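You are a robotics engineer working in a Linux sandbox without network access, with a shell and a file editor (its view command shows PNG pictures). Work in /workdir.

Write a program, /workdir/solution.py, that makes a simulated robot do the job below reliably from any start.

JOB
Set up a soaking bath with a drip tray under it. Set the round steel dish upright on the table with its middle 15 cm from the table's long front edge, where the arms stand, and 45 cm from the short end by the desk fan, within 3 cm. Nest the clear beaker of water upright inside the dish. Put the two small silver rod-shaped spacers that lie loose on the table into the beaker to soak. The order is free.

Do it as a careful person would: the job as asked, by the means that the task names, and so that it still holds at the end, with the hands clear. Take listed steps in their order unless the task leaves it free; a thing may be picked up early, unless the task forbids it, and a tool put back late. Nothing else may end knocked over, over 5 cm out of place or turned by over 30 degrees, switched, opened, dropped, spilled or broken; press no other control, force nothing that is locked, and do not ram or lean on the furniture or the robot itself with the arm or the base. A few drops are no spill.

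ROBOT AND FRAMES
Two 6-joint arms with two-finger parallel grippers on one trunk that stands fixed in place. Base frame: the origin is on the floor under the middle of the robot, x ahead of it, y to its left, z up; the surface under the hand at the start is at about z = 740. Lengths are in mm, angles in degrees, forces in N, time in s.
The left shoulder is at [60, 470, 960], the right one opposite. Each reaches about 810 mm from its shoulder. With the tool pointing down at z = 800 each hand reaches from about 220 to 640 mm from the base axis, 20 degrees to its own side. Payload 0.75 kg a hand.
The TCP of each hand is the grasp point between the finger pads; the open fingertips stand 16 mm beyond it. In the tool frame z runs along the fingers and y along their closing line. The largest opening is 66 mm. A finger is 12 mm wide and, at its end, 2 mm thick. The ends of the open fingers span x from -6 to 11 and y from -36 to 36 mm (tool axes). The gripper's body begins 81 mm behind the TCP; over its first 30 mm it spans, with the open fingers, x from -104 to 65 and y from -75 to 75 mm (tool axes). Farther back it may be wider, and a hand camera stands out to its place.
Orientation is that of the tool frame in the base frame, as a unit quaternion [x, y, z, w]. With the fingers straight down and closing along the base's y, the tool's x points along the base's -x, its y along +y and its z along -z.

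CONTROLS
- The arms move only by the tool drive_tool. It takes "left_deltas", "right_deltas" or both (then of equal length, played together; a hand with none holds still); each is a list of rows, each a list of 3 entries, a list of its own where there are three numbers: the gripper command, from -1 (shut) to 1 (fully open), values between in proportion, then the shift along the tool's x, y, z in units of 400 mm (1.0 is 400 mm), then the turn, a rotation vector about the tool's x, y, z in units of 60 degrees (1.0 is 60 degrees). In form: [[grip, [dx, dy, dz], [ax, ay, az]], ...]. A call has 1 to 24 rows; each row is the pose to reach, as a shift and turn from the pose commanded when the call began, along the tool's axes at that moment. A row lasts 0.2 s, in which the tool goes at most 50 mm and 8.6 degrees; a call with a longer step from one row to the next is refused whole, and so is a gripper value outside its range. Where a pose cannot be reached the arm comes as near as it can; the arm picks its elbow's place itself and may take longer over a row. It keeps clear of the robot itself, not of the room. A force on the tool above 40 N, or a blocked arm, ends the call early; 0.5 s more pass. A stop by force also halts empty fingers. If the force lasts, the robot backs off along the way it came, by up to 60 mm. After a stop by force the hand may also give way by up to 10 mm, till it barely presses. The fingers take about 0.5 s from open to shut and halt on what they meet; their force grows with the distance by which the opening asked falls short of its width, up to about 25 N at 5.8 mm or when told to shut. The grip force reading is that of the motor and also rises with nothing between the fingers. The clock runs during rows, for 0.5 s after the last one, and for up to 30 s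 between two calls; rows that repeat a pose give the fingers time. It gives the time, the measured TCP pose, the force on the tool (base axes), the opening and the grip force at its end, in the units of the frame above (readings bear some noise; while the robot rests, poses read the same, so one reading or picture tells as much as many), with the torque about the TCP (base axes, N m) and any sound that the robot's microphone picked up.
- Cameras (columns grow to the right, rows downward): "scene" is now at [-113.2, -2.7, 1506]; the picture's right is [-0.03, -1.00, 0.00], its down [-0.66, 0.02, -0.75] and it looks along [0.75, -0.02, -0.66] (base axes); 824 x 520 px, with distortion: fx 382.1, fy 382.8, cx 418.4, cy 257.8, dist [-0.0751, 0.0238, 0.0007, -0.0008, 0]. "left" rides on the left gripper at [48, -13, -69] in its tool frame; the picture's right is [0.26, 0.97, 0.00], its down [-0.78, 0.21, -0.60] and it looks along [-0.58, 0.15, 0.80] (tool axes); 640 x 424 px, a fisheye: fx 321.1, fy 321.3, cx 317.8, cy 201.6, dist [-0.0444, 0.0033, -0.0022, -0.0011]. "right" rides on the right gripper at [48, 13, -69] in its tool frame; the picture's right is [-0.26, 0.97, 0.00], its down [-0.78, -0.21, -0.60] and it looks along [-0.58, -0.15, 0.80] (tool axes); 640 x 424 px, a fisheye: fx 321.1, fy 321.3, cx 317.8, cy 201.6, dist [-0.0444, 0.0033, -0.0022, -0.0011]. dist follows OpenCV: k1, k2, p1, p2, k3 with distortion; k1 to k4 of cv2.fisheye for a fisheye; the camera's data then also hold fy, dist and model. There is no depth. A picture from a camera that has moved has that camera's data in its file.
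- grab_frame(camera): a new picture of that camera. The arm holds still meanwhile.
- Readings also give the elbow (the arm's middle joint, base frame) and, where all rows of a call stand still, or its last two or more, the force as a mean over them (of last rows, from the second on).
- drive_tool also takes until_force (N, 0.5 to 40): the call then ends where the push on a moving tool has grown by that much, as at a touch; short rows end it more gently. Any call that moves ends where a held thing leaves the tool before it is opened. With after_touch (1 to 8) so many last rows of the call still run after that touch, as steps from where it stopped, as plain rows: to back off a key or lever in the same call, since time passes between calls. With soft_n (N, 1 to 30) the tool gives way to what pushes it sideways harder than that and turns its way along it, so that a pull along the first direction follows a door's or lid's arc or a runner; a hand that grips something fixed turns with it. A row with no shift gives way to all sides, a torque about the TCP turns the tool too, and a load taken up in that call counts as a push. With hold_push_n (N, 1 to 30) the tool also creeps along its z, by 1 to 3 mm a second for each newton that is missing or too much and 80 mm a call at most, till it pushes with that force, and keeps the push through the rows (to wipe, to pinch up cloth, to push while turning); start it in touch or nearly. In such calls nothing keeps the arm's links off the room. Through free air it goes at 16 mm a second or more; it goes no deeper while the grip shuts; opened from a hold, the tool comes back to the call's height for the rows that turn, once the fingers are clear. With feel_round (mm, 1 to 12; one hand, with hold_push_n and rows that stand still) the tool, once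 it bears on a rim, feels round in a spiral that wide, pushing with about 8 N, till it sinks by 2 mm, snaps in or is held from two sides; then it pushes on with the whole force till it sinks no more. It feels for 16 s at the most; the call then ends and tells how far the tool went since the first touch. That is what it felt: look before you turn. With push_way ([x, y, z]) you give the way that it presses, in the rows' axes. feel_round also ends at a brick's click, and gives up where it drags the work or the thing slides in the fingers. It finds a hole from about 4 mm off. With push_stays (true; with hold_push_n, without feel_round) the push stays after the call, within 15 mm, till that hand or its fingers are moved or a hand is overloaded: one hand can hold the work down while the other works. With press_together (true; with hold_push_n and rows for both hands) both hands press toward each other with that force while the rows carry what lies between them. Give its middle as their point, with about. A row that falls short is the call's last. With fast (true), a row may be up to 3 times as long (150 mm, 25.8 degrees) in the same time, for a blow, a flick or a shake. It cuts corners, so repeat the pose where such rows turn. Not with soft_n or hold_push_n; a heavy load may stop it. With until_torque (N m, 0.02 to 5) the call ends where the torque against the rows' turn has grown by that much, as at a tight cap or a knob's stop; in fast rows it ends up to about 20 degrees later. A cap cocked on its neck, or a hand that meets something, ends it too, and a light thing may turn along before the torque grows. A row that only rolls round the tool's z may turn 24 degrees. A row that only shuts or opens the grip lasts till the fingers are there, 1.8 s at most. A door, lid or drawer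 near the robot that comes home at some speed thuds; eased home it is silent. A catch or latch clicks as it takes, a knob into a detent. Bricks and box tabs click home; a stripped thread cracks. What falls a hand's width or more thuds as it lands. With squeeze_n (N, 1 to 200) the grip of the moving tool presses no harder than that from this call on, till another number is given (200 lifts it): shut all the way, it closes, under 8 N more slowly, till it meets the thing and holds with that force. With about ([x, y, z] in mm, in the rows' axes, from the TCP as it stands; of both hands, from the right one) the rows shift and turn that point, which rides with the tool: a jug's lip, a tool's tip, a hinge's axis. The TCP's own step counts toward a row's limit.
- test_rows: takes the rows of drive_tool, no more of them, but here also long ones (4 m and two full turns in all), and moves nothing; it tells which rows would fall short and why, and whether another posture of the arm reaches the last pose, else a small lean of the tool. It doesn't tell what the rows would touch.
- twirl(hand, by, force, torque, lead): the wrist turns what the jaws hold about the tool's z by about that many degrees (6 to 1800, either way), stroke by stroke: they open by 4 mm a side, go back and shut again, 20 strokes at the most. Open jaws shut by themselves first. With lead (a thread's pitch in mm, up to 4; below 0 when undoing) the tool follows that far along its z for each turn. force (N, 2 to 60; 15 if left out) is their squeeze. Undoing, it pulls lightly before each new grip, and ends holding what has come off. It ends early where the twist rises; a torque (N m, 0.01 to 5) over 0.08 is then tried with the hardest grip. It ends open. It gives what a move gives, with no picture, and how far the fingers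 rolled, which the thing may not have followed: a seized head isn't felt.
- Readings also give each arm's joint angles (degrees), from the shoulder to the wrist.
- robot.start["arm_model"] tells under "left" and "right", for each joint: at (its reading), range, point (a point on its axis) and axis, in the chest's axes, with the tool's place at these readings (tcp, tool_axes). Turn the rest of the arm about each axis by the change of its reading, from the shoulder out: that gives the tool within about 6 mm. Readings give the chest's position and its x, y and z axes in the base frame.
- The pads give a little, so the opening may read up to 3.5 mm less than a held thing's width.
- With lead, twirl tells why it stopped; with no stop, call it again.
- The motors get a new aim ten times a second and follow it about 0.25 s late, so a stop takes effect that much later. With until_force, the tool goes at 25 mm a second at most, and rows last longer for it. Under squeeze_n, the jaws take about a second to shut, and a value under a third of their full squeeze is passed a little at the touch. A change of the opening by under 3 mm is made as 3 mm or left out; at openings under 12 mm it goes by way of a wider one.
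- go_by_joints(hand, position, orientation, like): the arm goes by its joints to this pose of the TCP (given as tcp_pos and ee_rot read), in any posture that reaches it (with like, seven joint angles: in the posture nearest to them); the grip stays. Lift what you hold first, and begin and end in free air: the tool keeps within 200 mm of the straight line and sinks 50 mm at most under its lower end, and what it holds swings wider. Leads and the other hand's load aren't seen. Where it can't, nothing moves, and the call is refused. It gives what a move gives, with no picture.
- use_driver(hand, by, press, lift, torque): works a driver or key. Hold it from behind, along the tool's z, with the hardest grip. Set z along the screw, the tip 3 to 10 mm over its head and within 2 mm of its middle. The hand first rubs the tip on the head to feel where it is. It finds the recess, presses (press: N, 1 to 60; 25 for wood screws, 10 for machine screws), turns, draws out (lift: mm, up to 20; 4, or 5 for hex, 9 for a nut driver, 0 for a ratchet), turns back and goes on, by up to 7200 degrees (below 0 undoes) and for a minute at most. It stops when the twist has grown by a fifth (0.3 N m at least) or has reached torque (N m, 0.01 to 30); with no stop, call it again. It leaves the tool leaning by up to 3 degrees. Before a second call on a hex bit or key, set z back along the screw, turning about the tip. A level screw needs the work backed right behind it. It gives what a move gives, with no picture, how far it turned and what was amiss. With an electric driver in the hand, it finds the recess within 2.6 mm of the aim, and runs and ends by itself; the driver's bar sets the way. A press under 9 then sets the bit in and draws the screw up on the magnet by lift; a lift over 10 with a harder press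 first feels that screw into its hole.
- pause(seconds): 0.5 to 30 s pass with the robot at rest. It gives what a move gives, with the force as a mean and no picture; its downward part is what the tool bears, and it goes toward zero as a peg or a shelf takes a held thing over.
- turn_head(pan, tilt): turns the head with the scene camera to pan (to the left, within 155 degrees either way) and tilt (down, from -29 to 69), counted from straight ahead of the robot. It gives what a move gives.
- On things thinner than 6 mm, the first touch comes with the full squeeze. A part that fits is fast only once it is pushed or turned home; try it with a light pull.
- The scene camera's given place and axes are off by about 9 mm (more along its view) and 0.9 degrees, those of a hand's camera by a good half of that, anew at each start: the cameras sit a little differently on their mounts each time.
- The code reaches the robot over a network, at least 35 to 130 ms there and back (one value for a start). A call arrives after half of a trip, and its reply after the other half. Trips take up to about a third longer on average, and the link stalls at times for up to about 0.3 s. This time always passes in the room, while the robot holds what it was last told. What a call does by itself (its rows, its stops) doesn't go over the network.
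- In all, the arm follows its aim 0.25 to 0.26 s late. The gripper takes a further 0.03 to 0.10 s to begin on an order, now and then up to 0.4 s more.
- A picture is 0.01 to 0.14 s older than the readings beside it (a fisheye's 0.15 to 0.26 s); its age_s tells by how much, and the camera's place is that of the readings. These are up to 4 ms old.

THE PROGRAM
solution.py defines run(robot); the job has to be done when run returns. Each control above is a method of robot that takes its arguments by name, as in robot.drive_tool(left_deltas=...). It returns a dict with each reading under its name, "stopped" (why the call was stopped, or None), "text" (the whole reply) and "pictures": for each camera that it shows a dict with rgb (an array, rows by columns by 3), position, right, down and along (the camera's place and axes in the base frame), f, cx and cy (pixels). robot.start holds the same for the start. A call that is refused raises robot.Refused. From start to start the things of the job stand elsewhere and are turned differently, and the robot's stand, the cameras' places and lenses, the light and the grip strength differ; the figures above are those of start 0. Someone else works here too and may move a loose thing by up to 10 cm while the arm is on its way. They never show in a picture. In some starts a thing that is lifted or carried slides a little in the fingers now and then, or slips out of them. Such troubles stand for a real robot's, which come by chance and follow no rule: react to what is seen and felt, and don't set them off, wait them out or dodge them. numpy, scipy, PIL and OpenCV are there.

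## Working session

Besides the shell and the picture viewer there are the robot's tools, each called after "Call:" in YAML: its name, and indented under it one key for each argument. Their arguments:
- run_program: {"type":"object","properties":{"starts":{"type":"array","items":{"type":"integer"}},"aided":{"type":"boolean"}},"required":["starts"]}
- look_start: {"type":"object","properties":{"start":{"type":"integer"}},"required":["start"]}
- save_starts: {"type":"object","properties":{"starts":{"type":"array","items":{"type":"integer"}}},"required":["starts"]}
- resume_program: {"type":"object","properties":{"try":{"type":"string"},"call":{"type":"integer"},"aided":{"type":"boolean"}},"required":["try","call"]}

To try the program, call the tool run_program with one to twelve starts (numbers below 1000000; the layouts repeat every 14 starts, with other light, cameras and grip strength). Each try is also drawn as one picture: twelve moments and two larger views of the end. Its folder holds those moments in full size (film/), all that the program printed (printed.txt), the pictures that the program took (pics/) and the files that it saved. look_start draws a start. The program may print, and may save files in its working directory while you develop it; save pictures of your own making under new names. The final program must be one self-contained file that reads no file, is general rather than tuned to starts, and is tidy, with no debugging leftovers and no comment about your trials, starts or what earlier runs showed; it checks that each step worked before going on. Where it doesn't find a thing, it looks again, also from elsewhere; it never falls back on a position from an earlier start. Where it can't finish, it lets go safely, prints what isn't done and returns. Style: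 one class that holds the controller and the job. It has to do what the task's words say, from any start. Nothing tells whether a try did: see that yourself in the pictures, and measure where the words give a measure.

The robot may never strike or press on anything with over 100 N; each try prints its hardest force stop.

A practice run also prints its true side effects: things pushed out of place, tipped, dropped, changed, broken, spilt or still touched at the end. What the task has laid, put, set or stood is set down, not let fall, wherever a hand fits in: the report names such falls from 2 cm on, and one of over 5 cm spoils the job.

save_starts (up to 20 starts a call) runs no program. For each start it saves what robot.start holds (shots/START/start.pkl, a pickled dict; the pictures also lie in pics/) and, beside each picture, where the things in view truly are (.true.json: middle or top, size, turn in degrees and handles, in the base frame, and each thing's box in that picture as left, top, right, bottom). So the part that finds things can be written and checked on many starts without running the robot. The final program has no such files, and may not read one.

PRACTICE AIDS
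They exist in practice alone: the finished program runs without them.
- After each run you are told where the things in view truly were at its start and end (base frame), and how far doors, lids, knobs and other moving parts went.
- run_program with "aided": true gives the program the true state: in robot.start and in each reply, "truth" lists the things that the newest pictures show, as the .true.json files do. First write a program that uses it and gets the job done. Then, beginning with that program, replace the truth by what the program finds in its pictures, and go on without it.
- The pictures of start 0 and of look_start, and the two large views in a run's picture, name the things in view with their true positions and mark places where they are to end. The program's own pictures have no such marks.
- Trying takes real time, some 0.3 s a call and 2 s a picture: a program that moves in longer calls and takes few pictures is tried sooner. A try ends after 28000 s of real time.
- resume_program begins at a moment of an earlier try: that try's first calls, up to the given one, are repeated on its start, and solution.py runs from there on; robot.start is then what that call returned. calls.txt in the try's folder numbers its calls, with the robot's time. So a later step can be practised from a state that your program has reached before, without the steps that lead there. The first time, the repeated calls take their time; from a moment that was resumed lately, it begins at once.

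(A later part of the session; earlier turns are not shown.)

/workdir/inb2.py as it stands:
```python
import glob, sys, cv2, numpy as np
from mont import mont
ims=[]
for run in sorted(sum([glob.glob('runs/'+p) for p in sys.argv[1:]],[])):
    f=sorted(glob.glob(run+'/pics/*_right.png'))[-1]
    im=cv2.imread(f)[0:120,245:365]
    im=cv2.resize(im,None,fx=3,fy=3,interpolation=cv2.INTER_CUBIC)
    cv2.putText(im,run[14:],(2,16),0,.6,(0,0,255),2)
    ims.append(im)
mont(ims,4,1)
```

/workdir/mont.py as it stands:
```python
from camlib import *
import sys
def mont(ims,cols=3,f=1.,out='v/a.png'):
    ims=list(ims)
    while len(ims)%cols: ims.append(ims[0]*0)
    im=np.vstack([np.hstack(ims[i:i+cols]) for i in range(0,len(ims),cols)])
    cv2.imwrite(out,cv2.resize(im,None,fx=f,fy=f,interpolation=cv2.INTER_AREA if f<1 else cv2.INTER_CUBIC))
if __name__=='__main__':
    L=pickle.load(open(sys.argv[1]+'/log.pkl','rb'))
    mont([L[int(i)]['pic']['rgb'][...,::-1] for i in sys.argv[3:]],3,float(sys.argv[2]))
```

View /workdir/v/a.png

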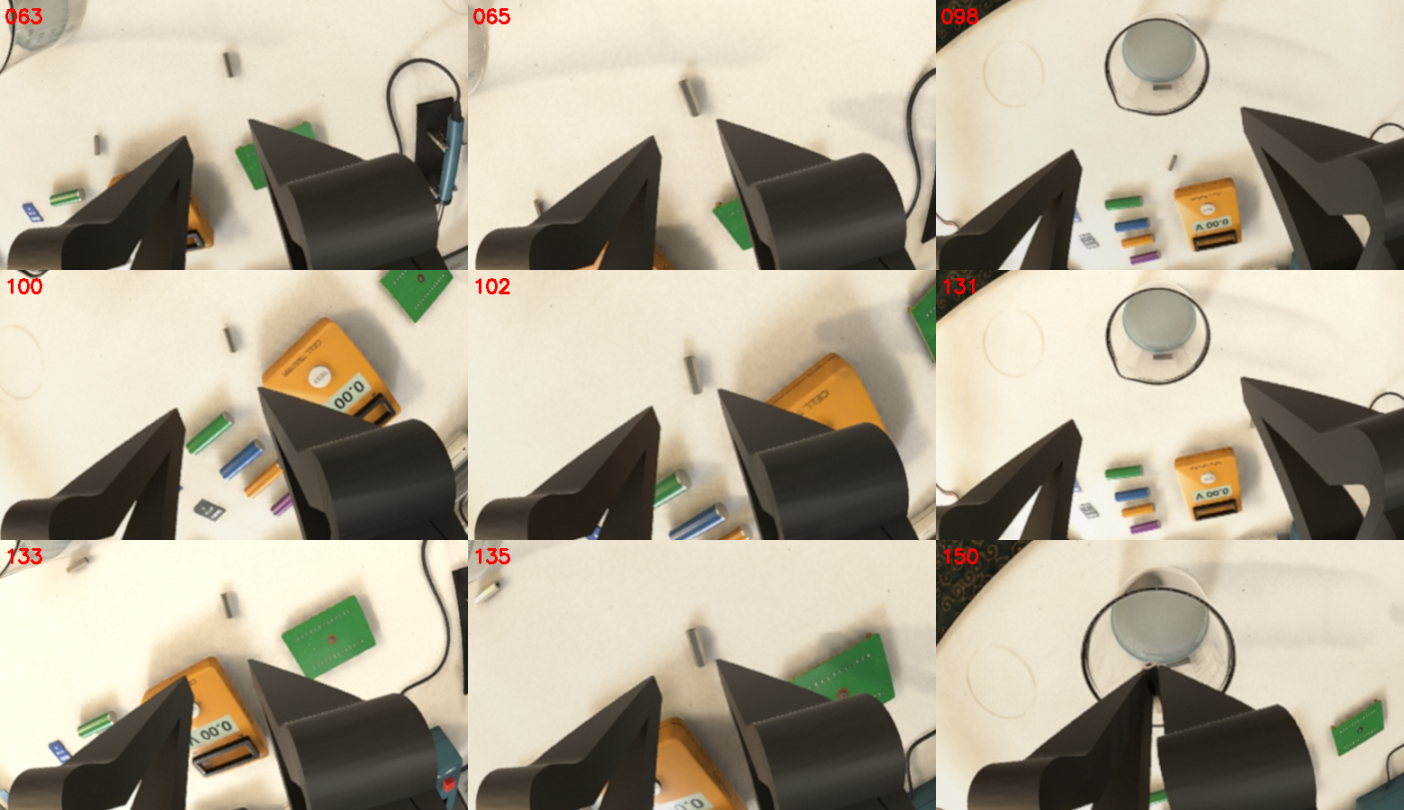

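Call:
run_program:
  starts: [148,149,150,151,152,153,154,155,156,157,158,159]

```text
start 148: the program ran to its end; ended at 270 s after 184 calls; force stops 0; side effects: none; picture: runs/026_start148/film.png
truly, at the start (base frame, mm): steel parts dish middle [408.0, 158.0, 761.0], turned 87.0 degrees; table front strip top [385.0, -220.0, 740.0], turned -90.0 degrees; lab beaker middle [420.0, -333.0, 787.0], turned -56.0 degrees; 20 mm steel spacer middle [375.0, -185.0, 743.0], turned -129.0 degrees; 20 mm steel spacer middle [440.0, -217.0, 743.0], turned 50.0 degrees; cell tester button middle [556.0, -300.0, 763.0], slid to -0.0 (shut 0.0, open 2.0); green rechargeable cell middle [533.0, -405.0, 747.0], turned -95.0 degrees; orange cell tester middle [585.0, -300.0, 754.0], turned -90.0 degrees; blue rechargeable cell middle [575.0, -408.0, 747.0], turned -91.0 degrees; blue memory card middle [540.0, -490.0, 741.0], turned -98.0 degrees; green practice board middle [560.0, -170.0, 744.0], turned -84.0 degrees; orange rechargeable cell middle [609.0, -411.0, 747.0], turned -87.0 degrees; soldering iron middle [631.0, 0.0, 778.0], turned -90.0 degrees; kitchen scale tare button middle [525.0, 195.0, 759.0], slid to -0.0 (shut 0.0, open 2.0); sponge middle [580.0, 105.0, 756.0]; black memory card middle [600.0, -490.0, 741.0], turned -84.0 degrees
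truly, at the end (base frame, mm): steel parts dish middle [399.0, -95.0, 761.0], turned 83.0 degrees; table front strip top [385.0, -220.0, 740.0], turned -90.0 degrees; lab beaker middle [399.0, -91.0, 801.0], turned -63.0 degrees; green rechargeable cell middle [533.0, -405.0, 747.0], turned -95.0 degrees; cell tester button middle [556.0, -300.0, 763.0], slid to -0.0 (shut 0.0, open 2.0); kitchen scale tare button middle [525.0, 195.0, 759.0], slid to -0.0 (shut 0.0, open 2.0); orange cell tester middle [585.0, -300.0, 754.0], turned -90.0 degrees; blue rechargeable cell middle [575.0, -408.0, 747.0], turned -91.0 degrees; blue memory card middle [540.0, -490.0, 741.0], turned -98.0 degrees; green practice board middle [560.0, -170.0, 744.0], turned -84.0 degrees; desk fan vanes middle [592.0, 588.0, 885.0], turned to 0.0 degrees (shut 0.0, open 180.0); kitchen scale middle [611.0, 250.0, 749.0], turned -90.0 degrees; orange rechargeable cell middle [609.0, -411.0, 747.0], turned -87.0 degrees
truly, parts that move: cell tester button slides from 0 (shut) to 2 (open) mm: -0 at the start, -0 to -0 on the way, -0 at the end; kitchen scale tare button slides from 0 (shut) to 2 (open) mm: -0 at the start, -0 to -0 on the way, -0 at the end; desk fan vanes turns from 0 (shut) to 180 (open) degrees: 0 at the start, 0 to 0 on the way, 0 at the end; desk fan speed dial turns from 0 (shut) to 120 (open) degrees: 0 at the start, 0 to 0 on the way, 0 at the end; soldering station switch slides from 0 (shut) to 14 (open) mm: 0 at the start, 0 to 0 on the way, 0 at the end; soldering heat dial turns from 0 (shut) to 200 (open) degrees: 0 at the start, 0 to 0 on the way, 0 at the end; card writer button slides from 0 (shut) to 2 (open) mm: -0 at the start, -0 to -0 on the way, -0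 at the end; battery pack switch slides from 0 (shut) to 14 (open) mm: 0 at the start, 0 to 0 on the way, 0 at the end
Done: both spacers in the beaker.
Done: the hands clear.
Done: the dish at its place with the beaker in it.

start 149: the program ran to its end; ended at 319 s after 208 calls; force stops 0; side effects: something was spilt; picture: runs/026_start149/film.png
truly, at the start (base frame, mm): steel parts dish middle [400.0, 150.0, 761.0], turned -90.0 degrees; table front strip top [385.0, -170.0, 740.0], turned -90.0 degrees; lab beaker middle [404.0, -186.0, 787.0], turned -138.0 degrees; 20 mm steel spacer middle [469.0, -310.0, 743.0], turned -160.0 degrees; 20 mm steel spacer middle [499.0, -123.0, 743.0], turned -128.0 degrees; cell tester button middle [556.0, -250.0, 763.0], slid to -0.0 (shut 0.0, open 2.0); green rechargeable cell middle [533.0, -355.0, 747.0], turned -95.0 degrees; orange cell tester middle [585.0, -250.0, 754.0], turned -90.0 degrees; kitchen scale tare button middle [525.0, 245.0, 759.0], slid to -0.0 (shut 0.0, open 2.0); blue rechargeable cell middle [575.0, -358.0, 747.0], turned -91.0 degrees; soldering iron middle [631.0, 50.0, 778.0], turned -90.0 degrees; sponge middle [580.0, 155.0, 756.0]; blue memory card middle [540.0, -440.0, 741.0], turned -98.0 degrees; orange rechargeable cell middle [609.0, -361.0, 747.0], turned -87.0 degrees; green practice board middle [560.0, -120.0, 744.0], turned -84.0 degrees; soldering iron cord middle [592.0, -13.0, 748.0]
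truly, at the end (base frame, mm): steel parts dish middle [398.0, -33.0, 761.0], turned -94.0 degrees; table front strip top [385.0, -170.0, 740.0], turned -90.0 degrees; lab beaker middle [400.0, -31.0, 801.0], turned -143.0 degrees; kitchen scale tare button middle [525.0, 245.0, 759.0], slid to -0.0 (shut 0.0, open 2.0); green rechargeable cell middle [533.0, -355.0, 747.0], turned -95.0 degrees; cell tester button middle [556.0, -250.0, 763.0], slid to -0.0 (shut 0.0, open 2.0); blue memory card middle [540.0, -440.0, 741.0], turned -98.0 degrees; blue rechargeable cell middle [575.0, -358.0, 747.0], turned -91.0 degrees; orange cell tester middle [585.0, -250.0, 754.0], turned -90.0 degrees; kitchen scale middle [611.0, 300.0, 749.0], turned -90.0 degrees; orange rechargeable cell middle [609.0, -361.0, 747.0], turned -87.0 degrees; sponge middle [580.0, 155.0, 756.0]; black memory card middle [600.0, -440.0, 741.0], turned -84.0 degrees
truly, parts that move: cell tester button slides from 0 (shut) to 2 (open) mm: -0 at the start, -0 to -0 on the way, -0 at the end; kitchen scale tare button slides from 0 (shut) to 2 (open) mm: -0 at the start, -0 to -0 on the way, -0 at the end; desk fan vanes turns from 0 (shut) to 180 (open) degrees: 0 at the start, 0 to 0 on the way, 0 at the end; desk fan speed dial turns from 0 (shut) to 120 (open) degrees: 0 at the start, 0 to 0 on the way, 0 at the end; soldering heat dial turns from 0 (shut) to 200 (open) degrees: 0 at the start, 0 to 0 on the way, 0 at the end; soldering station switch slides from 0 (shut) to 14 (open) mm: 0 at the start, 0 to 0 on the way, 0 at the end; card writer button slides from 0 (shut) to 2 (open) mm: -0 at the start, -0 to -0 on the way, -0 at the end
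Mishap: the spacer is not held as it should be.
Done: both spacers in the beaker.
Done: the hands clear.
Done: the dish at its place with the beaker in it.

start 150: the program ran to its end; ended at 106 s after 74 calls; force stops 0; side effects: none; picture: runs/026_start150/film.png
truly, at the start (base frame, mm): steel parts dish middle [337.0, 126.0, 761.0], turned -172.0 degrees; table front strip top [335.0, -170.0, 740.0], turned -90.0 degrees; lab beaker middle [245.0, -249.0, 787.0], turned 176.0 degrees; 20 mm steel spacer middle [369.0, -170.0, 743.0], turned 13.0 degrees; 20 mm steel spacer middle [455.0, -144.0, 743.0], turned -136.0 degrees; soldering iron middle [581.0, 50.0, 778.0], turned -90.0 degrees; kitchen scale tare button middle [475.0, 245.0, 759.0], slid to -0.0 (shut 0.0, open 2.0); sponge middle [530.0, 155.0, 756.0]; soldering iron cord middle [542.0, -13.0, 748.0]; cell tester button middle [506.0, -250.0, 763.0], slid to -0.0 (shut 0.0, open 2.0); soldering iron rest middle [568.0, 50.0, 761.0], turned -90.0 degrees; green practice board middle [510.0, -120.0, 744.0], turned -84.0 degrees
truly, at the end (base frame, mm): steel parts dish middle [337.0, 126.0, 761.0], turned -172.0 degrees; table front strip top [335.0, -170.0, 740.0], turned -90.0 degrees; lab beaker middle [245.0, -249.0, 787.0], turned 176.0 degrees; 20 mm steel spacer middle [369.0, -170.0, 743.0], turned 13.0 degrees; 20 mm steel spacer middle [455.0, -144.0, 743.0], turned -136.0 degrees; kitchen scale tare button middle [475.0, 245.0, 759.0], slid to -0.0 (shut 0.0, open 2.0); green rechargeable cell middle [483.0, -355.0, 747.0], turned -95.0 degrees; cell tester button middle [506.0, -250.0, 763.0], slid to -0.0 (shut 0.0, open 2.0); blue memory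 card middle [490.0, -440.0, 741.0], turned -98.0 degrees; blue rechargeable cell middle [525.0, -358.0, 747.0], turned -91.0 degrees; orange cell tester middle [535.0, -250.0, 754.0], turned -90.0 degrees; kitchen scale middle [561.0, 300.0, 749.0], turned -90.0 degrees; orange rechargeable cell middle [559.0, -361.0, 747.0], turned -87.0 degrees; sponge middle [530.0, 155.0, 756.0]; black memory card middle [550.0, -440.0, 741.0], turned -84.0 degrees; green practice board middle [510.0, -120.0, 744.0], turned -84.0 degrees
truly, parts that move: kitchen scale tare button slides from 0 (shut) to 2 (open) mm: -0 at the start, -0 to -0 on the way, -0 at the end; cell tester button slides from 0 (shut) to 2 (open) mm: -0 at the start, -0 to -0 on the way, -0 at the end; desk fan vanes turns from 0 (shut) to 180 (open) degrees: 0 at the start, 0 to 0 on the way, 0 at the end; soldering heat dial turns from 0 (shut) to 200 (open) degrees: 0 at the start, 0 to 0 on the way, 0 at the end; card writer button slides from 0 (shut) to 2 (open) mm: -0 at the start, -0 to -0 on the way, -0 at the end; soldering station switch slides from 0 (shut) to 14 (open) mm: 0 at the start, 0 to 0 on the way, 0 at the end
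Mishap: the right hand's camera could not be calibrated.
Mishap: the right hand's camera could not be calibrated.
Mishap: the right hand's camera could not be calibrated.
NOT done: both spacers in the beaker.
Done: the hands clear.
NOT done: the dish at its place with the beaker in it.

start 151: the program ran to its end; ended at 280 s after 185 calls; force stops 0; side effects: none; picture: runs/026_start151/film.png
truly, at the start (base frame, mm): steel parts dish middle [450.0, 200.0, 761.0], turned -90.0 degrees; table front strip top [435.0, -120.0, 740.0], turned -90.0 degrees; lab beaker middle [497.0, -258.0, 787.0], turned 86.0 degrees; 20 mm steel spacer middle [458.0, -174.0, 743.0], turned 52.0 degrees; cell tester button middle [606.0, -200.0, 763.0], slid to -0.0 (shut 0.0, open 2.0); green rechargeable cell middle [583.0, -305.0, 747.0], turned -95.0 degrees; orange cell tester middle [635.0, -200.0, 754.0], turned -90.0 degrees; blue rechargeable cell middle [625.0, -308.0, 747.0], turned -91.0 degrees; blue memory card middle [590.0, -390.0, 741.0], turned -98.0 degrees; green practice board middle [610.0, -70.0, 744.0], turned -84.0 degrees; orange rechargeable cell middle [659.0, -311.0, 747.0], turned -87.0 degrees
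truly, at the end (base frame, mm): steel parts dish middle [453.0, 27.0, 761.0], turned -88.0 degrees; table front strip top [435.0, -120.0, 740.0], turned -90.0 degrees; lab beaker middle [455.0, 27.0, 801.0], turned 95.0 degrees; kitchen scale tare button middle [575.0, 295.0, 759.0], slid to -0.0 (shut 0.0, open 2.0); green rechargeable cell middle [583.0, -305.0, 747.0], turned -95.0 degrees; blue memory card middle [590.0, -390.0, 741.0], turned -98.0 degrees; cell tester button middle [606.0, -200.0, 763.0], slid to -0.0 (shut 0.0, open 2.0)
truly, parts that move: cell tester button slides from 0 (shut) to 2 (open) mm: -0 at the start, -0 to -0 on the way, -0 at the end; kitchen scale tare button slides from 0 (shut) to 2 (open) mm: -0 at the start, -0 to -0 on the way, -0 at the end; desk fan vanes turns from 0 (shut) to 180 (open) degrees: 0 at the start, 0 to 0 on the way, 0 at the end; soldering heat dial turns from 0 (shut) to 200 (open) degrees: 0 at the start, 0 to 0 on the way, 0 at the end; card writer button slides from 0 (shut) to 2 (open) mm: -0 at the start, -0 to -0 on the way, -0 at the end; battery pack switch slides from 0 (shut) to 14 (open) mm: 0 at the start, 0 to 0 on the way, 0 at the end; soldering station switch slides from 0 (shut) to 14 (open) mm: 0 at the start, 0 to 0 on the way, 0 at the end
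Done: both spacers in the beaker.
Done: the hands clear.
Done: the dish at its place with the beaker in it.

start 152: the program ran to its end; ended at 240 s after 158 calls; force stops 0; side effects: none; picture: runs/026_start152/film.png
truly, at the start (base frame, mm): steel parts dish middle [341.0, 222.0, 761.0], turned -92.0 degrees; table front strip top [335.0, -170.0, 740.0], turned -90.0 degrees; lab beaker middle [398.0, -319.0, 787.0], turned 157.0 degrees; 20 mm steel spacer middle [386.0, -140.0, 743.0], turned -82.0 degrees; 20 mm steel spacer middle [452.0, -181.0, 743.0], turned 135.0 degrees; cell tester button middle [506.0, -250.0, 763.0], slid to -0.0 (shut 0.0, open 2.0); soldering iron middle [581.0, 50.0, 778.0], turned -90.0 degrees; green practice board middle [510.0, -120.0, 744.0], turned -84.0 degrees; orange cell tester middle [535.0, -250.0, 754.0], turned -90.0 degrees; sponge middle [530.0, 155.0, 756.0]; kitchen scale tare button middle [475.0, 245.0, 759.0], slid to -0.0 (shut 0.0, open 2.0); soldering iron cord middle [542.0, -13.0, 748.0]; green rechargeable cell middle [483.0, -355.0, 747.0], turned -95.0 degrees; soldering iron rest middle [568.0, 50.0, 761.0], turned -90.0 degrees; blue rechargeable cell middle [525.0, -358.0, 747.0], turned -91.0 degrees
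truly, at the end (base frame, mm): steel parts dish middle [361.0, -32.0, 761.0], turned -98.0 degrees; table front strip top [335.0, -170.0, 740.0], turned -90.0 degrees; lab beaker middle [361.0, -31.0, 801.0], turned 159.0 degrees; kitchen scale tare button middle [475.0, 245.0, 759.0], slid to -0.0 (shut 0.0, open 2.0); green rechargeable cell middle [483.0, -355.0, 747.0], turned -95.0 degrees; cell tester button middle [506.0, -250.0, 763.0], slid to -0.0 (shut 0.0, open 2.0); blue memory card middle [490.0, -440.0, 741.0], turned -98.0 degrees; blue rechargeable cell middle [525.0, -358.0, 747.0], turned -91.0 degrees; orange cell tester middle [535.0, -250.0, 754.0], turned -90.0 degrees; kitchen scale middle [561.0, 300.0, 749.0], turned -90.0 degrees; orange rechargeable cell middle [559.0, -361.0, 747.0], turned -87.0 degrees; sponge middle [530.0, 155.0, 756.0]; black memory card middle [550.0, -440.0, 741.0], turned -84.0 degrees; green practice board middle [510.0, -120.0, 744.0], turned -84.0 degrees; purple rechargeable cell middle [601.0, -364.0, 747.0], turned -83.0 degrees; desk fan vanes middle [542.0, 638.0, 885.0], turned to 0.0 degrees (shut 0.0, open 180.0)
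truly, parts that move: cell tester button slides from 0 (shut) to 2 (open) mm: -0 at the start, -0 to -0 on the way, -0 at the end; kitchen scale tare button slides from 0 (shut) to 2 (open) mm: -0 at the start, -0 to -0 on the way, -0 at the end; desk fan vanes turns from 0 (shut) to 180 (open) degrees: 0 at the start, 0 to 0 on the way, 0 at the end; soldering heat dial turns from 0 (shut) to 200 (open) degrees: 0 at the start, 0 to 0 on the way, 0 at the end; card writer button slides from 0 (shut) to 2 (open) mm: -0 at the start, -0 to -0 on the way, -0 at the end; soldering station switch slides from 0 (shut) to 14 (open) mm: 0 at the start, 0 to 0 on the way, 0 at the end; cell charger lid turns from 0 (shut) to 110 (open) degrees: -0 at the start, -0 to -0 on the way, -0 at the end; battery pack switch slides from 0 (shut) to 14 (open) mm: 0 at the start, 0 to 0 on the way, 0 at the end
Done: both spacers in the beaker.
Done: the hands clear.
Done: the dish at its place with the beaker in it.

start 153: the program ran to its end; ended at 428 s after 267 calls; force stops 0; side effects: none; picture: runs/026_start153/film.png
truly, at the start (base frame, mm): steel parts dish middle [338.0, 89.0, 761.0], turned 83.0 degrees; table front strip top [335.0, -170.0, 740.0], turned -90.0 degrees; lab beaker middle [286.0, -257.0, 787.0], turned 0.0 degrees; 20 mm steel spacer middle [432.0, -224.0, 743.0], turned 88.0 degrees; 20 mm steel spacer middle [455.0, -86.0, 743.0], turned -146.0 degrees; soldering iron middle [581.0, 50.0, 778.0], turned -90.0 degrees; sponge middle [530.0, 155.0, 756.0]; soldering iron cord middle [542.0, -13.0, 748.0]; kitchen scale tare button middle [475.0, 245.0, 759.0], slid to -0.0 (shut 0.0, open 2.0); soldering iron rest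 middle [568.0, 50.0, 761.0], turned -90.0 degrees; green practice board middle [510.0, -120.0, 744.0], turned -84.0 degrees; cell tester button middle [506.0, -250.0, 763.0], slid to -0.0 (shut 0.0, open 2.0); green rechargeable cell middle [483.0, -355.0, 747.0], turned -95.0 degrees; orange cell tester middle [535.0, -250.0, 754.0], turned -90.0 degrees; blue rechargeable cell middle [525.0, -358.0, 747.0], turned -91.0 degrees; kitchen scale middle [561.0, 300.0, 749.0], turned -90.0 degrees
truly, at the end (base frame, mm): steel parts dish middle [357.0, -36.0, 761.0], turned 82.0 degrees; table front strip top [335.0, -170.0, 740.0], turned -90.0 degrees; lab beaker middle [354.0, -32.0, 801.0], turned 8.0 degrees; kitchen scale tare button middle [475.0, 245.0, 759.0], slid to -0.0 (shut 0.0, open 2.0); green rechargeable cell middle [483.0, -355.0, 747.0], turned -95.0 degrees; cell tester button middle [506.0, -250.0, 763.0], slid to -0.0 (shut 0.0, open 2.0); blue memory card middle [490.0, -440.0, 741.0], turned -98.0 degrees; blue rechargeable cell middle [525.0, -358.0, 747.0], turned -91.0 degrees; orange cell tester middle [535.0, -250.0, 754.0], turned -90.0 degrees; kitchen scale middle [561.0, 300.0, 749.0], turned -90.0 degrees; orange rechargeable cell middle [559.0, -361.0, 747.0], turned -87.0 degrees; sponge middle [530.0, 155.0, 756.0]; black memory card middle [550.0, -440.0, 741.0], turned -84.0 degrees; green practice board middle [510.0, -120.0, 744.0], turned -84.0 degrees; purple rechargeable cell middle [601.0, -364.0, 747.0], turned -83.0 degrees; desk fan vanes middle [542.0, 638.0, 885.0], turned to 0.0 degrees (shut 0.0, open 180.0)
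truly, parts that move: kitchen scale tare button slides from 0 (shut) to 2 (open) mm: -0 at the start, -0 to -0 on the way, -0 at the end; cell tester button slides from 0 (shut) to 2 (open) mm: -0 at the start, -0 to -0 on the way, -0 at the end; desk fan vanes turns from 0 (shut) to 180 (open) degrees: 0 at the start, 0 to 0 on the way, 0 at the end; soldering heat dial turns from 0 (shut) to 200 (open) degrees: 0 at the start, 0 to 0 on the way, 0 at the end; card writer button slides from 0 (shut) to 2 (open) mm: -0 at the start, -0 to -0 on the way, -0 at the end; soldering station switch slides from 0 (shut) to 14 (open) mm: 0 at the start, 0 to 0 on the way, 0 at the end; motor wheel turns from 0 (shut) to 360 (open) degrees: -0 at the start, -0 to -0 on the way, -0 at the end; battery pack switch slides from 0 (shut) to 14 (open) mm: 0 at the start, 0 to 0 on the way, 0 at the end
Mishap: stopped in row 6 (right hand): the held thing left the tool; the commanded pose is now the measured one.
NOT done: both spacers in the beaker.
Done: the hands clear.
Done: the dish at its place with the beaker in it.

start 154: the program ran to its end; ended at 372 s after 231 calls; force stops 0; side effects: none; picture: runs/026_start154/film.png
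truly, at the start (base frame, mm): steel parts dish middle [437.0, 204.0, 761.0], turned -9.0 degrees; table front strip top [435.0, -170.0, 740.0], turned -90.0 degrees; lab beaker middle [437.0, -202.0, 787.0], turned -122.0 degrees; 20 mm steel spacer middle [512.0, -139.0, 743.0], turned 180.0 degrees; soldering iron middle [681.0, 50.0, 778.0], turned -90.0 degrees; kitchen scale tare button middle [575.0, 245.0, 759.0], slid to -0.0 (shut 0.0, open 2.0); sponge middle [630.0, 155.0, 756.0]; soldering iron cord middle [642.0, -13.0, 748.0]; soldering iron rest middle [668.0, 50.0, 761.0], turned -90.0 degrees; green practice board middle [610.0, -120.0, 744.0], turned -84.0 degrees
truly, at the end (base frame, mm): steel parts dish middle [450.0, -43.0, 761.0], turned -13.0 degrees; table front strip top [435.0, -170.0, 740.0], turned -90.0 degrees; lab beaker middle [450.0, -40.0, 801.0], turned -119.0 degrees; kitchen scale tare button middle [575.0, 245.0, 759.0], slid to -0.0 (shut 0.0, open 2.0); green rechargeable cell middle [583.0, -355.0, 747.0], turned -95.0 degrees; cell tester button middle [606.0, -250.0, 763.0], slid to -0.0 (shut 0.0, open 2.0); blue memory card middle [590.0, -440.0, 741.0], turned -98.0 degrees
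truly, parts that move: kitchen scale tare button slides from 0 (shut) to 2 (open) mm: -0 at the start, -0 to -0 on the way, -0 at the end; cell tester button slides from 0 (shut) to 2 (open) mm: -0 at the start, -0 to -0 on the way, -0 at the end; desk fan vanes turns from 0 (shut) to 180 (open) degrees: 0 at the start, 0 to 0 on the way, 0 at the end; desk fan speed dial turns from 0 (shut) to 120 (open) degrees: 0 at the start, 0 to 0 on the way, 0 at the end; soldering heat dial turns from 0 (shut) to 200 (open) degrees: 0 at the start, 0 to 0 on the way, 0 at the end; soldering station switch slides from 0 (shut) to 14 (open) mm: 0 at the start, 0 to 0 on the way, 0 at the end; card writer button slides from 0 (shut) to 2 (open) mm: -0 at the start, -0 to -0 on the way, -0 at the end; motor wheel turns from 0 (shut) to 360 (open) degrees: -0 at the start, -0 to -0 on the way, -0 at the end
Mishap: stopped in row 5 (right hand): the held thing left the tool; the commanded pose is now the measured one.
Done: both spacers in the beaker.
Done: the hands clear.
Done: the dish at its place with the beaker in it.

start 155: the program ran to its end; ended at 240 s after 161 calls; force stops 0; side effects: none; picture: runs/026_start155/film.png
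truly, at the start (base frame, mm): steel parts dish middle [390.0, 187.0, 761.0], turned 2.0 degrees; table front strip top [385.0, -170.0, 740.0], turned -90.0 degrees; lab beaker middle [356.0, -259.0, 787.0], turned 121.0 degrees; 20 mm steel spacer middle [466.0, -138.0, 743.0], turned 175.0 degrees; cell tester button middle [556.0, -250.0, 763.0], slid to -0.0 (shut 0.0, open 2.0); green rechargeable cell middle [533.0, -355.0, 747.0], turned -95.0 degrees; kitchen scale tare button middle [525.0, 245.0, 759.0], slid to -0.0 (shut 0.0, open 2.0); orange cell tester middle [585.0, -250.0, 754.0], turned -90.0 degrees; soldering iron middle [631.0, 50.0, 778.0], turned -90.0 degrees; sponge middle [580.0, 155.0, 756.0]; green practice board middle [560.0, -120.0, 744.0], turned -84.0 degrees; blue rechargeable cell middle [575.0, -358.0, 747.0], turned -91.0 degrees; soldering iron cord middle [592.0, -13.0, 748.0]; blue memory card middle [540.0, -440.0, 741.0], turned -98.0 degrees
truly, at the end (base frame, mm): steel parts dish middle [407.0, -30.0, 761.0], turned 8.0 degrees; table front strip top [385.0, -170.0, 740.0], turned -90.0 degrees; lab beaker middle [407.0, -29.0, 801.0], turned 128.0 degrees; kitchen scale tare button middle [525.0, 245.0, 759.0], slid to -0.0 (shut 0.0, open 2.0); green rechargeable cell middle [533.0, -355.0, 747.0], turned -95.0 degrees; cell tester button middle [556.0, -250.0, 763.0], slid to -0.0 (shut 0.0, open 2.0); blue memory card middle [540.0, -440.0, 741.0], turned -98.0 degrees; blue rechargeable cell middle [575.0, -358.0, 747.0], turned -91.0 degrees; orange cell tester middle [585.0, -250.0, 754.0], turned -90.0 degrees; kitchen scale middle [611.0, 300.0, 749.0], turned -90.0 degrees; orange rechargeable cell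 middle [609.0, -361.0, 747.0], turned -87.0 degrees; sponge middle [580.0, 155.0, 756.0]
truly, parts that move: cell tester button slides from 0 (shut) to 2 (open) mm: -0 at the start, -0 to -0 on the way, -0 at the end; kitchen scale tare button slides from 0 (shut) to 2 (open) mm: -0 at the start, -0 to -0 on the way, -0 at the end; desk fan vanes turns from 0 (shut) to 180 (open) degrees: 0 at the start, 0 to 0 on the way, 0 at the end; desk fan speed dial turns from 0 (shut) to 120 (open) degrees: 0 at the start, 0 to 0 on the way, 0 at the end; soldering heat dial turns from 0 (shut) to 200 (open) degrees: 0 at the start, 0 to 0 on the way, 0 at the end; soldering station switch slides from 0 (shut) to 14 (open) mm: 0 at the start, 0 to 0 on the way, 0 at the end; card writer button slides from 0 (shut) to 2 (open) mm: -0 at the start, -0 to -0 on the way, -0 at the end
Done: both spacers in the beaker.
Done: the hands clear.
Done: the dish at its place with the beaker in it.

start 156: the program ran to its end; ended at 278 s after 181 calls; force stops 0; side effects: none; picture: runs/026_start156/film.png
truly, at the start (base frame, mm): steel parts dish middle [350.0, 150.0, 761.0], turned -90.0 degrees; table front strip top [335.0, -170.0, 740.0], turned -90.0 degrees; lab beaker middle [381.0, -277.0, 787.0], turned -110.0 degrees; 20 mm steel spacer middle [309.0, -211.0, 743.0], turned -92.0 degrees; 20 mm steel spacer middle [353.0, -127.0, 743.0], turned 74.0 degrees; soldering iron middle [581.0, 50.0, 778.0], turned -90.0 degrees; sponge middle [530.0, 155.0, 756.0]; kitchen scale tare button middle [475.0, 245.0, 759.0], slid to -0.0 (shut 0.0, open 2.0); soldering iron cord middle [542.0, -13.0, 748.0]; soldering iron rest middle [568.0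, 50.0, 761.0], turned -90.0 degrees; green practice board middle [510.0, -120.0, 744.0], turned -84.0 degrees; kitchen scale middle [561.0, 300.0, 749.0], turned -90.0 degrees; soldering station switch middle [698.0, -37.0, 807.0], slid to 0.0 (shut 0.0, open 14.0); cell tester button middle [506.0, -250.0, 763.0], slid to -0.0 (shut 0.0, open 2.0); soldering heat dial middle [704.0, -97.0, 814.0], turned to 0.0 degrees (shut 0.0, open 200.0)
truly, at the end (base frame, mm): steel parts dish middle [354.0, -35.0, 761.0], turned -99.0 degrees; table front strip top [335.0, -170.0, 740.0], turned -90.0 degrees; lab beaker middle [355.0, -31.0, 801.0], turned -106.0 degrees; kitchen scale tare button middle [475.0, 245.0, 759.0], slid to -0.0 (shut 0.0, open 2.0); green rechargeable cell middle [483.0, -355.0, 747.0], turned -95.0 degrees; cell tester button middle [506.0, -250.0, 763.0], slid to -0.0 (shut 0.0, open 2.0); blue memory card middle [490.0, -440.0, 741.0], turned -98.0 degrees; blue rechargeable cell middle [525.0, -358.0, 747.0], turned -91.0 degrees; orange cell tester middle [535.0, -250.0, 754.0], turned -90.0 degrees; orange rechargeable cell middle [559.0, -361.0, 747.0], turned -87.0 degrees; kitchen scale middle [561.0, 300.0, 749.0], turned -90.0 degrees; black memory card middle [550.0, -440.0, 741.0], turned -84.0 degrees; sponge middle [530.0, 155.0, 756.0]; green practice board middle [510.0, -120.0, 744.0], turned -84.0 degrees; purple rechargeable cell middle [601.0, -364.0, 747.0], turned -83.0 degrees; desk fan vanes middle [542.0, 638.0, 885.0], turned to 0.0 degrees (shut 0.0, open 180.0)
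truly, parts that move: kitchen scale tare button slides from 0 (shut) to 2 (open) mm: -0 at the start, -0 to -0 on the way, -0 at the end; soldering station switch slides from 0 (shut) to 14 (open) mm: 0 at the start, 0 to 0 on the way, 0 at the end; cell tester button slides from 0 (shut) to 2 (open) mm: -0 at the start, -0 to -0 on the way, -0 at the end; soldering heat dial turns from 0 (shut) to 200 (open) degrees: 0 at the start, 0 to 0 on the way, 0 at the end; desk fan vanes turns from 0 (shut) to 180 (open) degrees: 0 at the start, 0 to 0 on the way, 0 at the end; card writer button slides from 0 (shut) to 2 (open) mm: -0 at the start, -0 to -0 on the way, -0 at the end; battery pack switch slides from 0 (shut) to 14 (open) mm: 0 at the start, 0 to 0 on the way, 0 at the end
Done: both spacers in the beaker.
Done: the hands clear.
Done: the dish at its place with the beaker in it.

start 157: the program ran to its end; ended at 397 s after 239 calls; force stops 0; side effects: none; picture: runs/026_start157/film.png
truly, at the start (base frame, mm): steel parts dish middle [435.0, 147.0, 761.0], turned -178.0 degrees; table front strip top [435.0, -170.0, 740.0], turned -90.0 degrees; lab beaker middle [412.0, -278.0, 787.0], turned 105.0 degrees; 20 mm steel spacer middle [476.0, -257.0, 743.0], turned -92.0 degrees; 20 mm steel spacer middle [506.0, -154.0, 743.0], turned 153.0 degrees; cell tester button middle [606.0, -250.0, 763.0], slid to -0.0 (shut 0.0, open 2.0); green rechargeable cell middle [583.0, -355.0, 747.0], turned -95.0 degrees; orange cell tester middle [635.0, -250.0, 754.0], turned -90.0 degrees; green practice board middle [610.0, -120.0, 744.0], turned -84.0 degrees; blue rechargeable cell middle [625.0, -358.0, 747.0], turned -91.0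 degrees
truly, at the end (base frame, mm): steel parts dish middle [445.0, -48.0, 761.0], turned 177.0 degrees; table front strip top [435.0, -170.0, 740.0], turned -90.0 degrees; lab beaker middle [440.0, -48.0, 801.0], turned 114.0 degrees; kitchen scale tare button middle [575.0, 245.0, 759.0], slid to -0.0 (shut 0.0, open 2.0); green rechargeable cell middle [583.0, -355.0, 747.0], turned -95.0 degrees; cell tester button middle [606.0, -250.0, 763.0], slid to -0.0 (shut 0.0, open 2.0); blue memory card middle [590.0, -440.0, 741.0], turned -98.0 degrees
truly, parts that move: cell tester button slides from 0 (shut) to 2 (open) mm: -0 at the start, -0 to -0 on the way, -0 at the end; kitchen scale tare button slides from 0 (shut) to 2 (open) mm: -0 at the start, -0 to -0 on the way, -0 at the end; desk fan vanes turns from 0 (shut) to 180 (open) degrees: 0 at the start, 0 to 0 on the way, 0 at the end; desk fan speed dial turns from 0 (shut) to 120 (open) degrees: 0 at the start, 0 to 0 on the way, 0 at the end; soldering heat dial turns from 0 (shut) to 200 (open) degrees: 0 at the start, 0 to 0 on the way, 0 at the end; soldering station switch slides from 0 (shut) to 14 (open) mm: 0 at the start, 0 to 0 on the way, 0 at the end; card writer button slides from 0 (shut) to 2 (open) mm: -0 at the start, -0 to -0 on the way, -0 at the end; battery pack switch slides from 0 (shut) to 14 (open) mm: 0 at the start, 0 to 0 on the way, 0 at the end
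Mishap: stopped in row 9 (right hand): the held thing left the tool; the commanded pose is now the measured one.
Mishap: stopped in row 6 (right hand): the held thing left the tool; the commanded pose is now the measured one.
Done: both spacers in the beaker.
Done: the hands clear.
Done: the dish at its place with the beaker in it.

start 158: the program ran to its end; ended at 272 s after 183 calls; force stops 0; side effects: none; picture: runs/026_start158/film.png
truly, at the start (base frame, mm): steel parts dish middle [351.0, 171.0, 761.0], turned -96.0 degrees; table front strip top [335.0, -120.0, 740.0], turned -90.0 degrees; lab beaker middle [317.0, -138.0, 787.0], turned -98.0 degrees; 20 mm steel spacer middle [446.0, -197.0, 743.0], turned 129.0 degrees; 20 mm steel spacer middle [403.0, -140.0, 743.0], turned -55.0 degrees; soldering iron middle [581.0, 100.0, 778.0], turned -90.0 degrees; soldering iron cord middle [542.0, 37.0, 748.0]; sponge middle [530.0, 205.0, 756.0]; soldering iron rest middle [568.0, 100.0, 761.0], turned -90.0 degrees; cell tester button middle [506.0, -200.0, 763.0], slid to -0.0 (shut 0.0, open 2.0); kitchen scale tare button middle [475.0, 295.0, 759.0], slid to -0.0 (shut 0.0, open 2.0); green practice board middle [510.0, -70.0, 744.0], turned -84.0 degrees; green rechargeable cell middle [483.0, -305.0, 747.0], turned -95.0 degrees; orange cell tester middle [535.0, -200.0, 754.0], turned -90.0 degrees; blue rechargeable cell middle [525.0, -308.0, 747.0], turned -91.0 degrees; blue memory card middle [490.0, -390.0, 741.0], turned -98.0 degrees
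truly, at the end (base frame, mm): steel parts dish middle [365.0, 26.0, 761.0], turned -96.0 degrees; table front strip top [335.0, -120.0, 740.0], turned -90.0 degrees; lab beaker middle [362.0, 30.0, 801.0], turned -86.0 degrees; kitchen scale tare button middle [475.0, 295.0, 759.0], slid to -0.0 (shut 0.0, open 2.0); green rechargeable cell middle [483.0, -305.0, 747.0], turned -95.0 degrees; blue memory card middle [490.0, -390.0, 741.0], turned -98.0 degrees; cell tester button middle [506.0, -200.0, 763.0], slid to -0.0 (shut 0.0, open 2.0); blue rechargeable cell middle [525.0, -308.0, 747.0], turned -91.0 degrees; sponge middle [530.0, 205.0, 756.0]; orange rechargeable cell middle [559.0, -311.0, 747.0], turned -87.0 degrees; orange cell tester middle [535.0, -200.0, 754.0], turned -90.0 degrees; black memory card middle [550.0, -390.0, 741.0], turned -84.0 degrees; kitchen scale middle [561.0, 350.0, 749.0], turned -90.0 degrees; purple rechargeable cell middle [601.0, -314.0, 747.0], turned -83.0 degrees; soldering iron middle [581.0, 100.0, 778.0], turned -90.0 degrees; green practice board middle [510.0, -70.0, 744.0], turned -84.0 degrees
truly, parts that move: cell tester button slides from 0 (shut) to 2 (open) mm: -0 at the start, -0 to -0 on the way, -0 at the end; kitchen scale tare button slides from 0 (shut) to 2 (open) mm: -0 at the start, -0 to -0 on the way, -0 at the end; desk fan vanes turns from 0 (shut) to 180 (open) degrees: 0 at the start, 0 to 0 on the way, 0 at the end; card writer button slides from 0 (shut) to 2 (open) mm: -0 at the start, -0 to -0 on the way, -0 at the end; soldering heat dial turns from 0 (shut) to 200 (open) degrees: 0 at the start, 0 to 0 on the way, 0 at the end; soldering station switch slides from 0 (shut) to 14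 (open) mm: 0 at the start, 0 to 0 on the way, 0 at the end
Done: both spacers in the beaker.
Done: the hands clear.
Done: the dish at its place with the beaker in it.

start 159: the program ran to its end; ended at 291 s after 187 calls; force stops 0; side effects: none; picture: runs/026_start159/film.png
truly, at the start (base frame, mm): steel parts dish middle [449.0, 69.0, 761.0], turned 167.0 degrees; table front strip top [435.0, -170.0, 740.0], turned -90.0 degrees; lab beaker middle [508.0, -239.0, 787.0], turned 165.0 degrees; 20 mm steel spacer middle [424.0, -248.0, 743.0], turned -22.0 degrees; 20 mm steel spacer middle [508.0, -168.0, 743.0], turned -53.0 degrees; kitchen scale tare button middle [575.0, 245.0, 759.0], slid to -0.0 (shut 0.0, open 2.0); soldering iron middle [681.0, 50.0, 778.0], turned -90.0 degrees; sponge middle [630.0, 155.0, 756.0]; soldering iron cord middle [642.0, -13.0, 748.0]; soldering iron rest middle [668.0, 50.0, 761.0], turned -90.0 degrees; green practice board middle [610.0, -120.0, 744.0], turned -84.0 degrees
truly, at the end (base frame, mm): steel parts dish middle [452.0, -35.0, 761.0], turned 166.0 degrees; table front strip top [435.0, -170.0, 740.0], turned -90.0 degrees; lab beaker middle [457.0, -35.0, 801.0], turned 165.0 degrees; green rechargeable cell middle [583.0, -355.0, 747.0], turned -95.0 degrees; kitchen scale tare button middle [575.0, 245.0, 759.0], slid to -0.0 (shut 0.0, open 2.0); cell tester button middle [606.0, -250.0, 763.0], slid to -0.0 (shut 0.0, open 2.0); blue memory card middle [590.0, -440.0, 741.0], turned -98.0 degrees
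truly, parts that move: kitchen scale tare button slides from 0 (shut) to 2 (open) mm: -0 at the start, -0 to -0 on the way, -0 at the end; cell tester button slides from 0 (shut) to 2 (open) mm: -0 at the start, -0 to -0 on the way, -0 at the end; desk fan vanes turns from 0 (shut) to 180 (open) degrees: 0 at the start, 0 to 0 on the way, 0 at the end; desk fan speed dial turns from 0 (shut) to 120 (open) degrees: 0 at the start, 0 to 0 on the way, 0 at the end; soldering station switch slides from 0 (shut) to 14 (open) mm: 0 at the start, 0 to 0 on the way, 0 at the end; soldering heat dial turns from 0 (shut) to 200 (open) degrees: 0 at the start, 0 to 0 on the way, 0 at the end; card writer button slides from 0 (shut) to 2 (open) mm: -0 at the start, -0 to -0 on the way, -0 at the end; battery pack switch slides from 0 (shut) to 14 (open) mm: 0 at the start, 0 to 0 on the way, 0 at the end
Done: both spacers in the beaker.
Done: the hands clear.
Done: the dish at its place with the beaker in it.
```

```bash
cd /workdir && cp solution.py good_026.py && python3 inb2.py '026_*' && cp v/a.png v/b.png && python3 -c "
import cv2
cv2.imwrite('v/b.png',cv2.resize(cv2.imread('v/b.png'),None,fx=.7,fy=.7,interpolation=cv2.INTER_AREA))" && ls runs/026_start150/pics/*_right.png | xargs -n1 basename | sed 's/_right.png//' | tr '\n' ' '; echo; ls runs/026_start149/pics/*.png | xargs -n1 basename | sed 's/ight.png//;s/eft.png//' | tr '\n' ' '; echo;  awk '{printf "%s %s %s|", $1,$2,substr($4,1,1)}' runs/026_start149/calls.txt | cut -c450-2600
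```

```text
000 036 038 041 043 045 048 055 058 060 062 065 067 075 077 079 082 084 087 
000_l 000_r 000_scene.png 003_l 006_l 008_l 010_l 013_l 015_l 017_l 020_l 022_l 024_l 027_l 030_l 032_l 036_r 038_r 041_r 043_r 047_r 049_r 051_r 054_r 056_r 058_r 061_r 064_r 068_r 070_r 086_r 088_r 091_r 104_r 106_r 108_r 110_r 113_r 115_r 118_r 120_r 122_r 137_r 139_r 146_r 149_r 162_r 164_r 173_l 177_l 180_l 201_l 204_r 207_r 210_r 212_r 220_r 233_r 235_r 238_l 
.6 g|48 65.5 d|49 65.6 g|50 79.0 d|51 79.1 g|52 80.5 d|53 81.7 d|54 81.8 g|55 85.1 d|56 86.3 d|57 86.5 g|58 88.0 d|59 88.1 g|60 90.2 d|61 92.0 d|62 93.4 d|63 95.7 d|64 97.1 d|65 98.3 d|66 99.8 d|67 100.8 d|68 103.1 d|69 105.1 d|70 108.2 d|71 108.3 g|72 111.9 d|73 112.0 g|74 114.2 d|75 114.3 g|76 115.8 d|77 117.3 d|78 118.5 d|79 119.7 d|80 121.0 d|81 122.0 d|82 123.4 d|83 125.9 d|84 127.2 d|85 130.7 d|86 130.8 g|87 132.6 d|88 132.8 g|89 134.4 d|90 134.6 g|91 136.8 d|92 136.9 g|93 138.8 d|94 138.9 g|95 140.8 d|96 140.9 g|97 151.7 d|98 151.9 g|99 155.4 d|100 155.5 g|101 157.7 d|102 157.8 g|103 159.4 d|104 160.8 d|105 162.1 d|106 163.3 d|107 164.5 d|108 166.0 d|109 167.0 d|110 168.4 d|111 170.2 d|112 172.7 d|113 174.7 d|114 176.6 d|115 176.7 g|116 178.6 d|117 178.7 g|118 180.6 d|119 182.4 d|120 183.8 d|121 185.9 d|122 188.1 d|123 188.3 g|124 190.4 d|125 190.6 g|126 192.3 d|127 193.7 d|128 195.0 d|129 196.2 d|130 197.4 d|131 198.5 d|132 199.9 d|133 201.8 d|134 203.6 d|135 205.4 d|136 207.5 d|137 207.6 g|138 209.5 d|139 209.6 g|140 211.5 d|141 213.3 d|142 214.8 d|143 216.8 d|144 218.0 d|145 220.5 d|146 223.1 d|147 223.2 g|148 226.4 d|149 227.8 d|150 228.0 g|151 229.4 d|152 230.7 d|153 230.8 g|154 232.9 d|155 234.3 d|156 235.8 d|157 237.0 d|158 240.8 d|159 242.1 d|160 243.3 d|161 244.8 d|162 246.0 d|163 247.2 d|164 248.7 d|165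 250.1 d|166 251.1 d|167 252.6 d|168 254.6 d|169 255.8 d|170 257.5 d|171 260.1 d|172 260.2 g|173 264.1 d|174 267.3 d|175 267.4 g|176 269.8 d|177 269.9 g|178 272.9 d|179 274.1 d|180 274.2 g|181 275.7 d|182 275.9 g|183 277.9 d|184 279.4 d|185 280.8 d|186 282.6 d|187 284.5 d|188 287.5 d|189 287.6 g|190 289.3 d|191 290.8 d|192 292.2 d|193 293.4 d|194 294.7 d|195 295.9 d|196 297.4 d|197 298.4 d|198 300.2 d|199 302.3 d|200 305.1 d|201 305.2 g|202 306.9 d|203 307.0 g|204 310.4 d|205 313.9 d|206 314.0 g|207 317.8 d|208 319.1 d|
```

View /workdir/v/b.png

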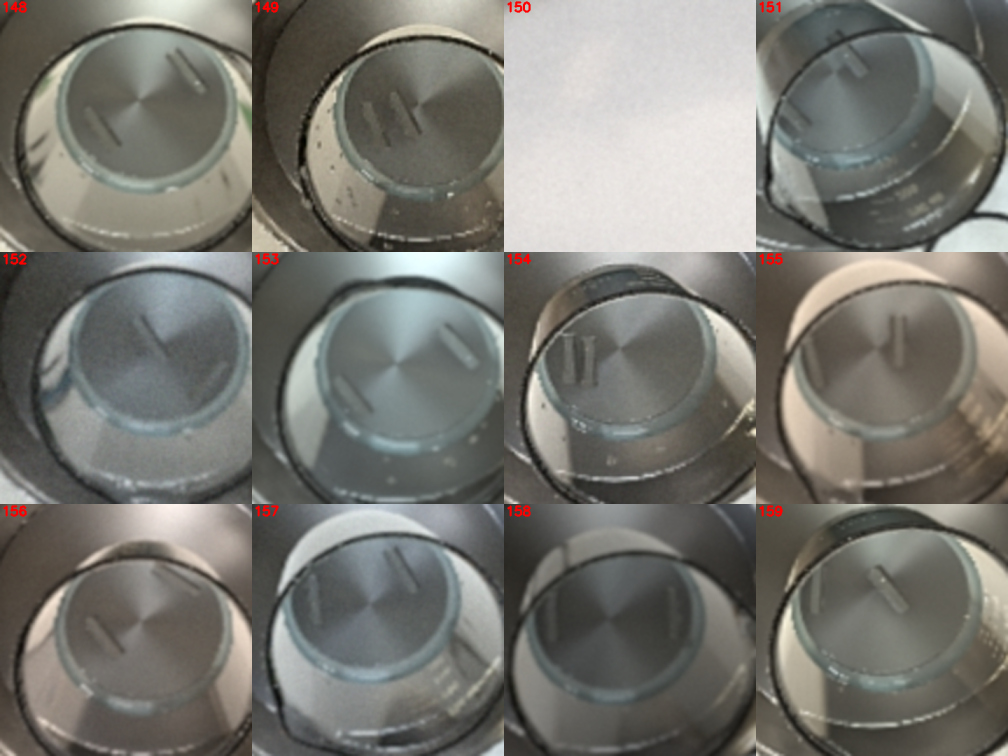

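View /workdir/runs/026_start149/film.png

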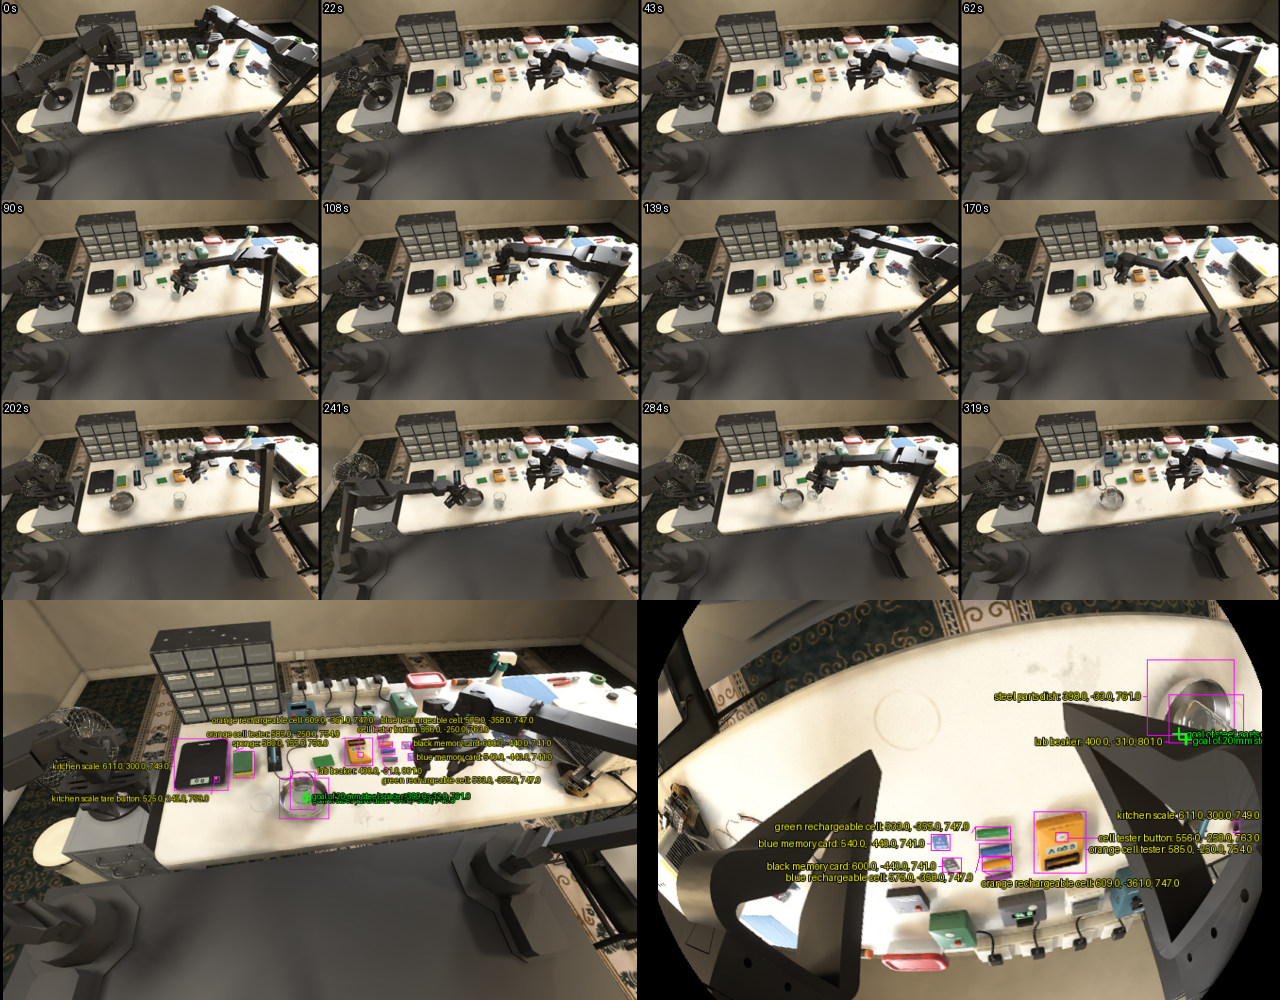

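```bash
cd /workdir && python3 - <<'EOF'
import cv2
from mont import mont
ims=[]
for k in ['064','068','070','086','118','137']:
    im=cv2.imread(f'runs/026_start149/pics/{k}_right.png')[:260,120:560].copy()
    cv2.putText(im,k,(5,25),0,.7,(0,0,255),2); ims.append(im)
mont(ims,3,1.1)
EOF
```

```text
(no output)
```

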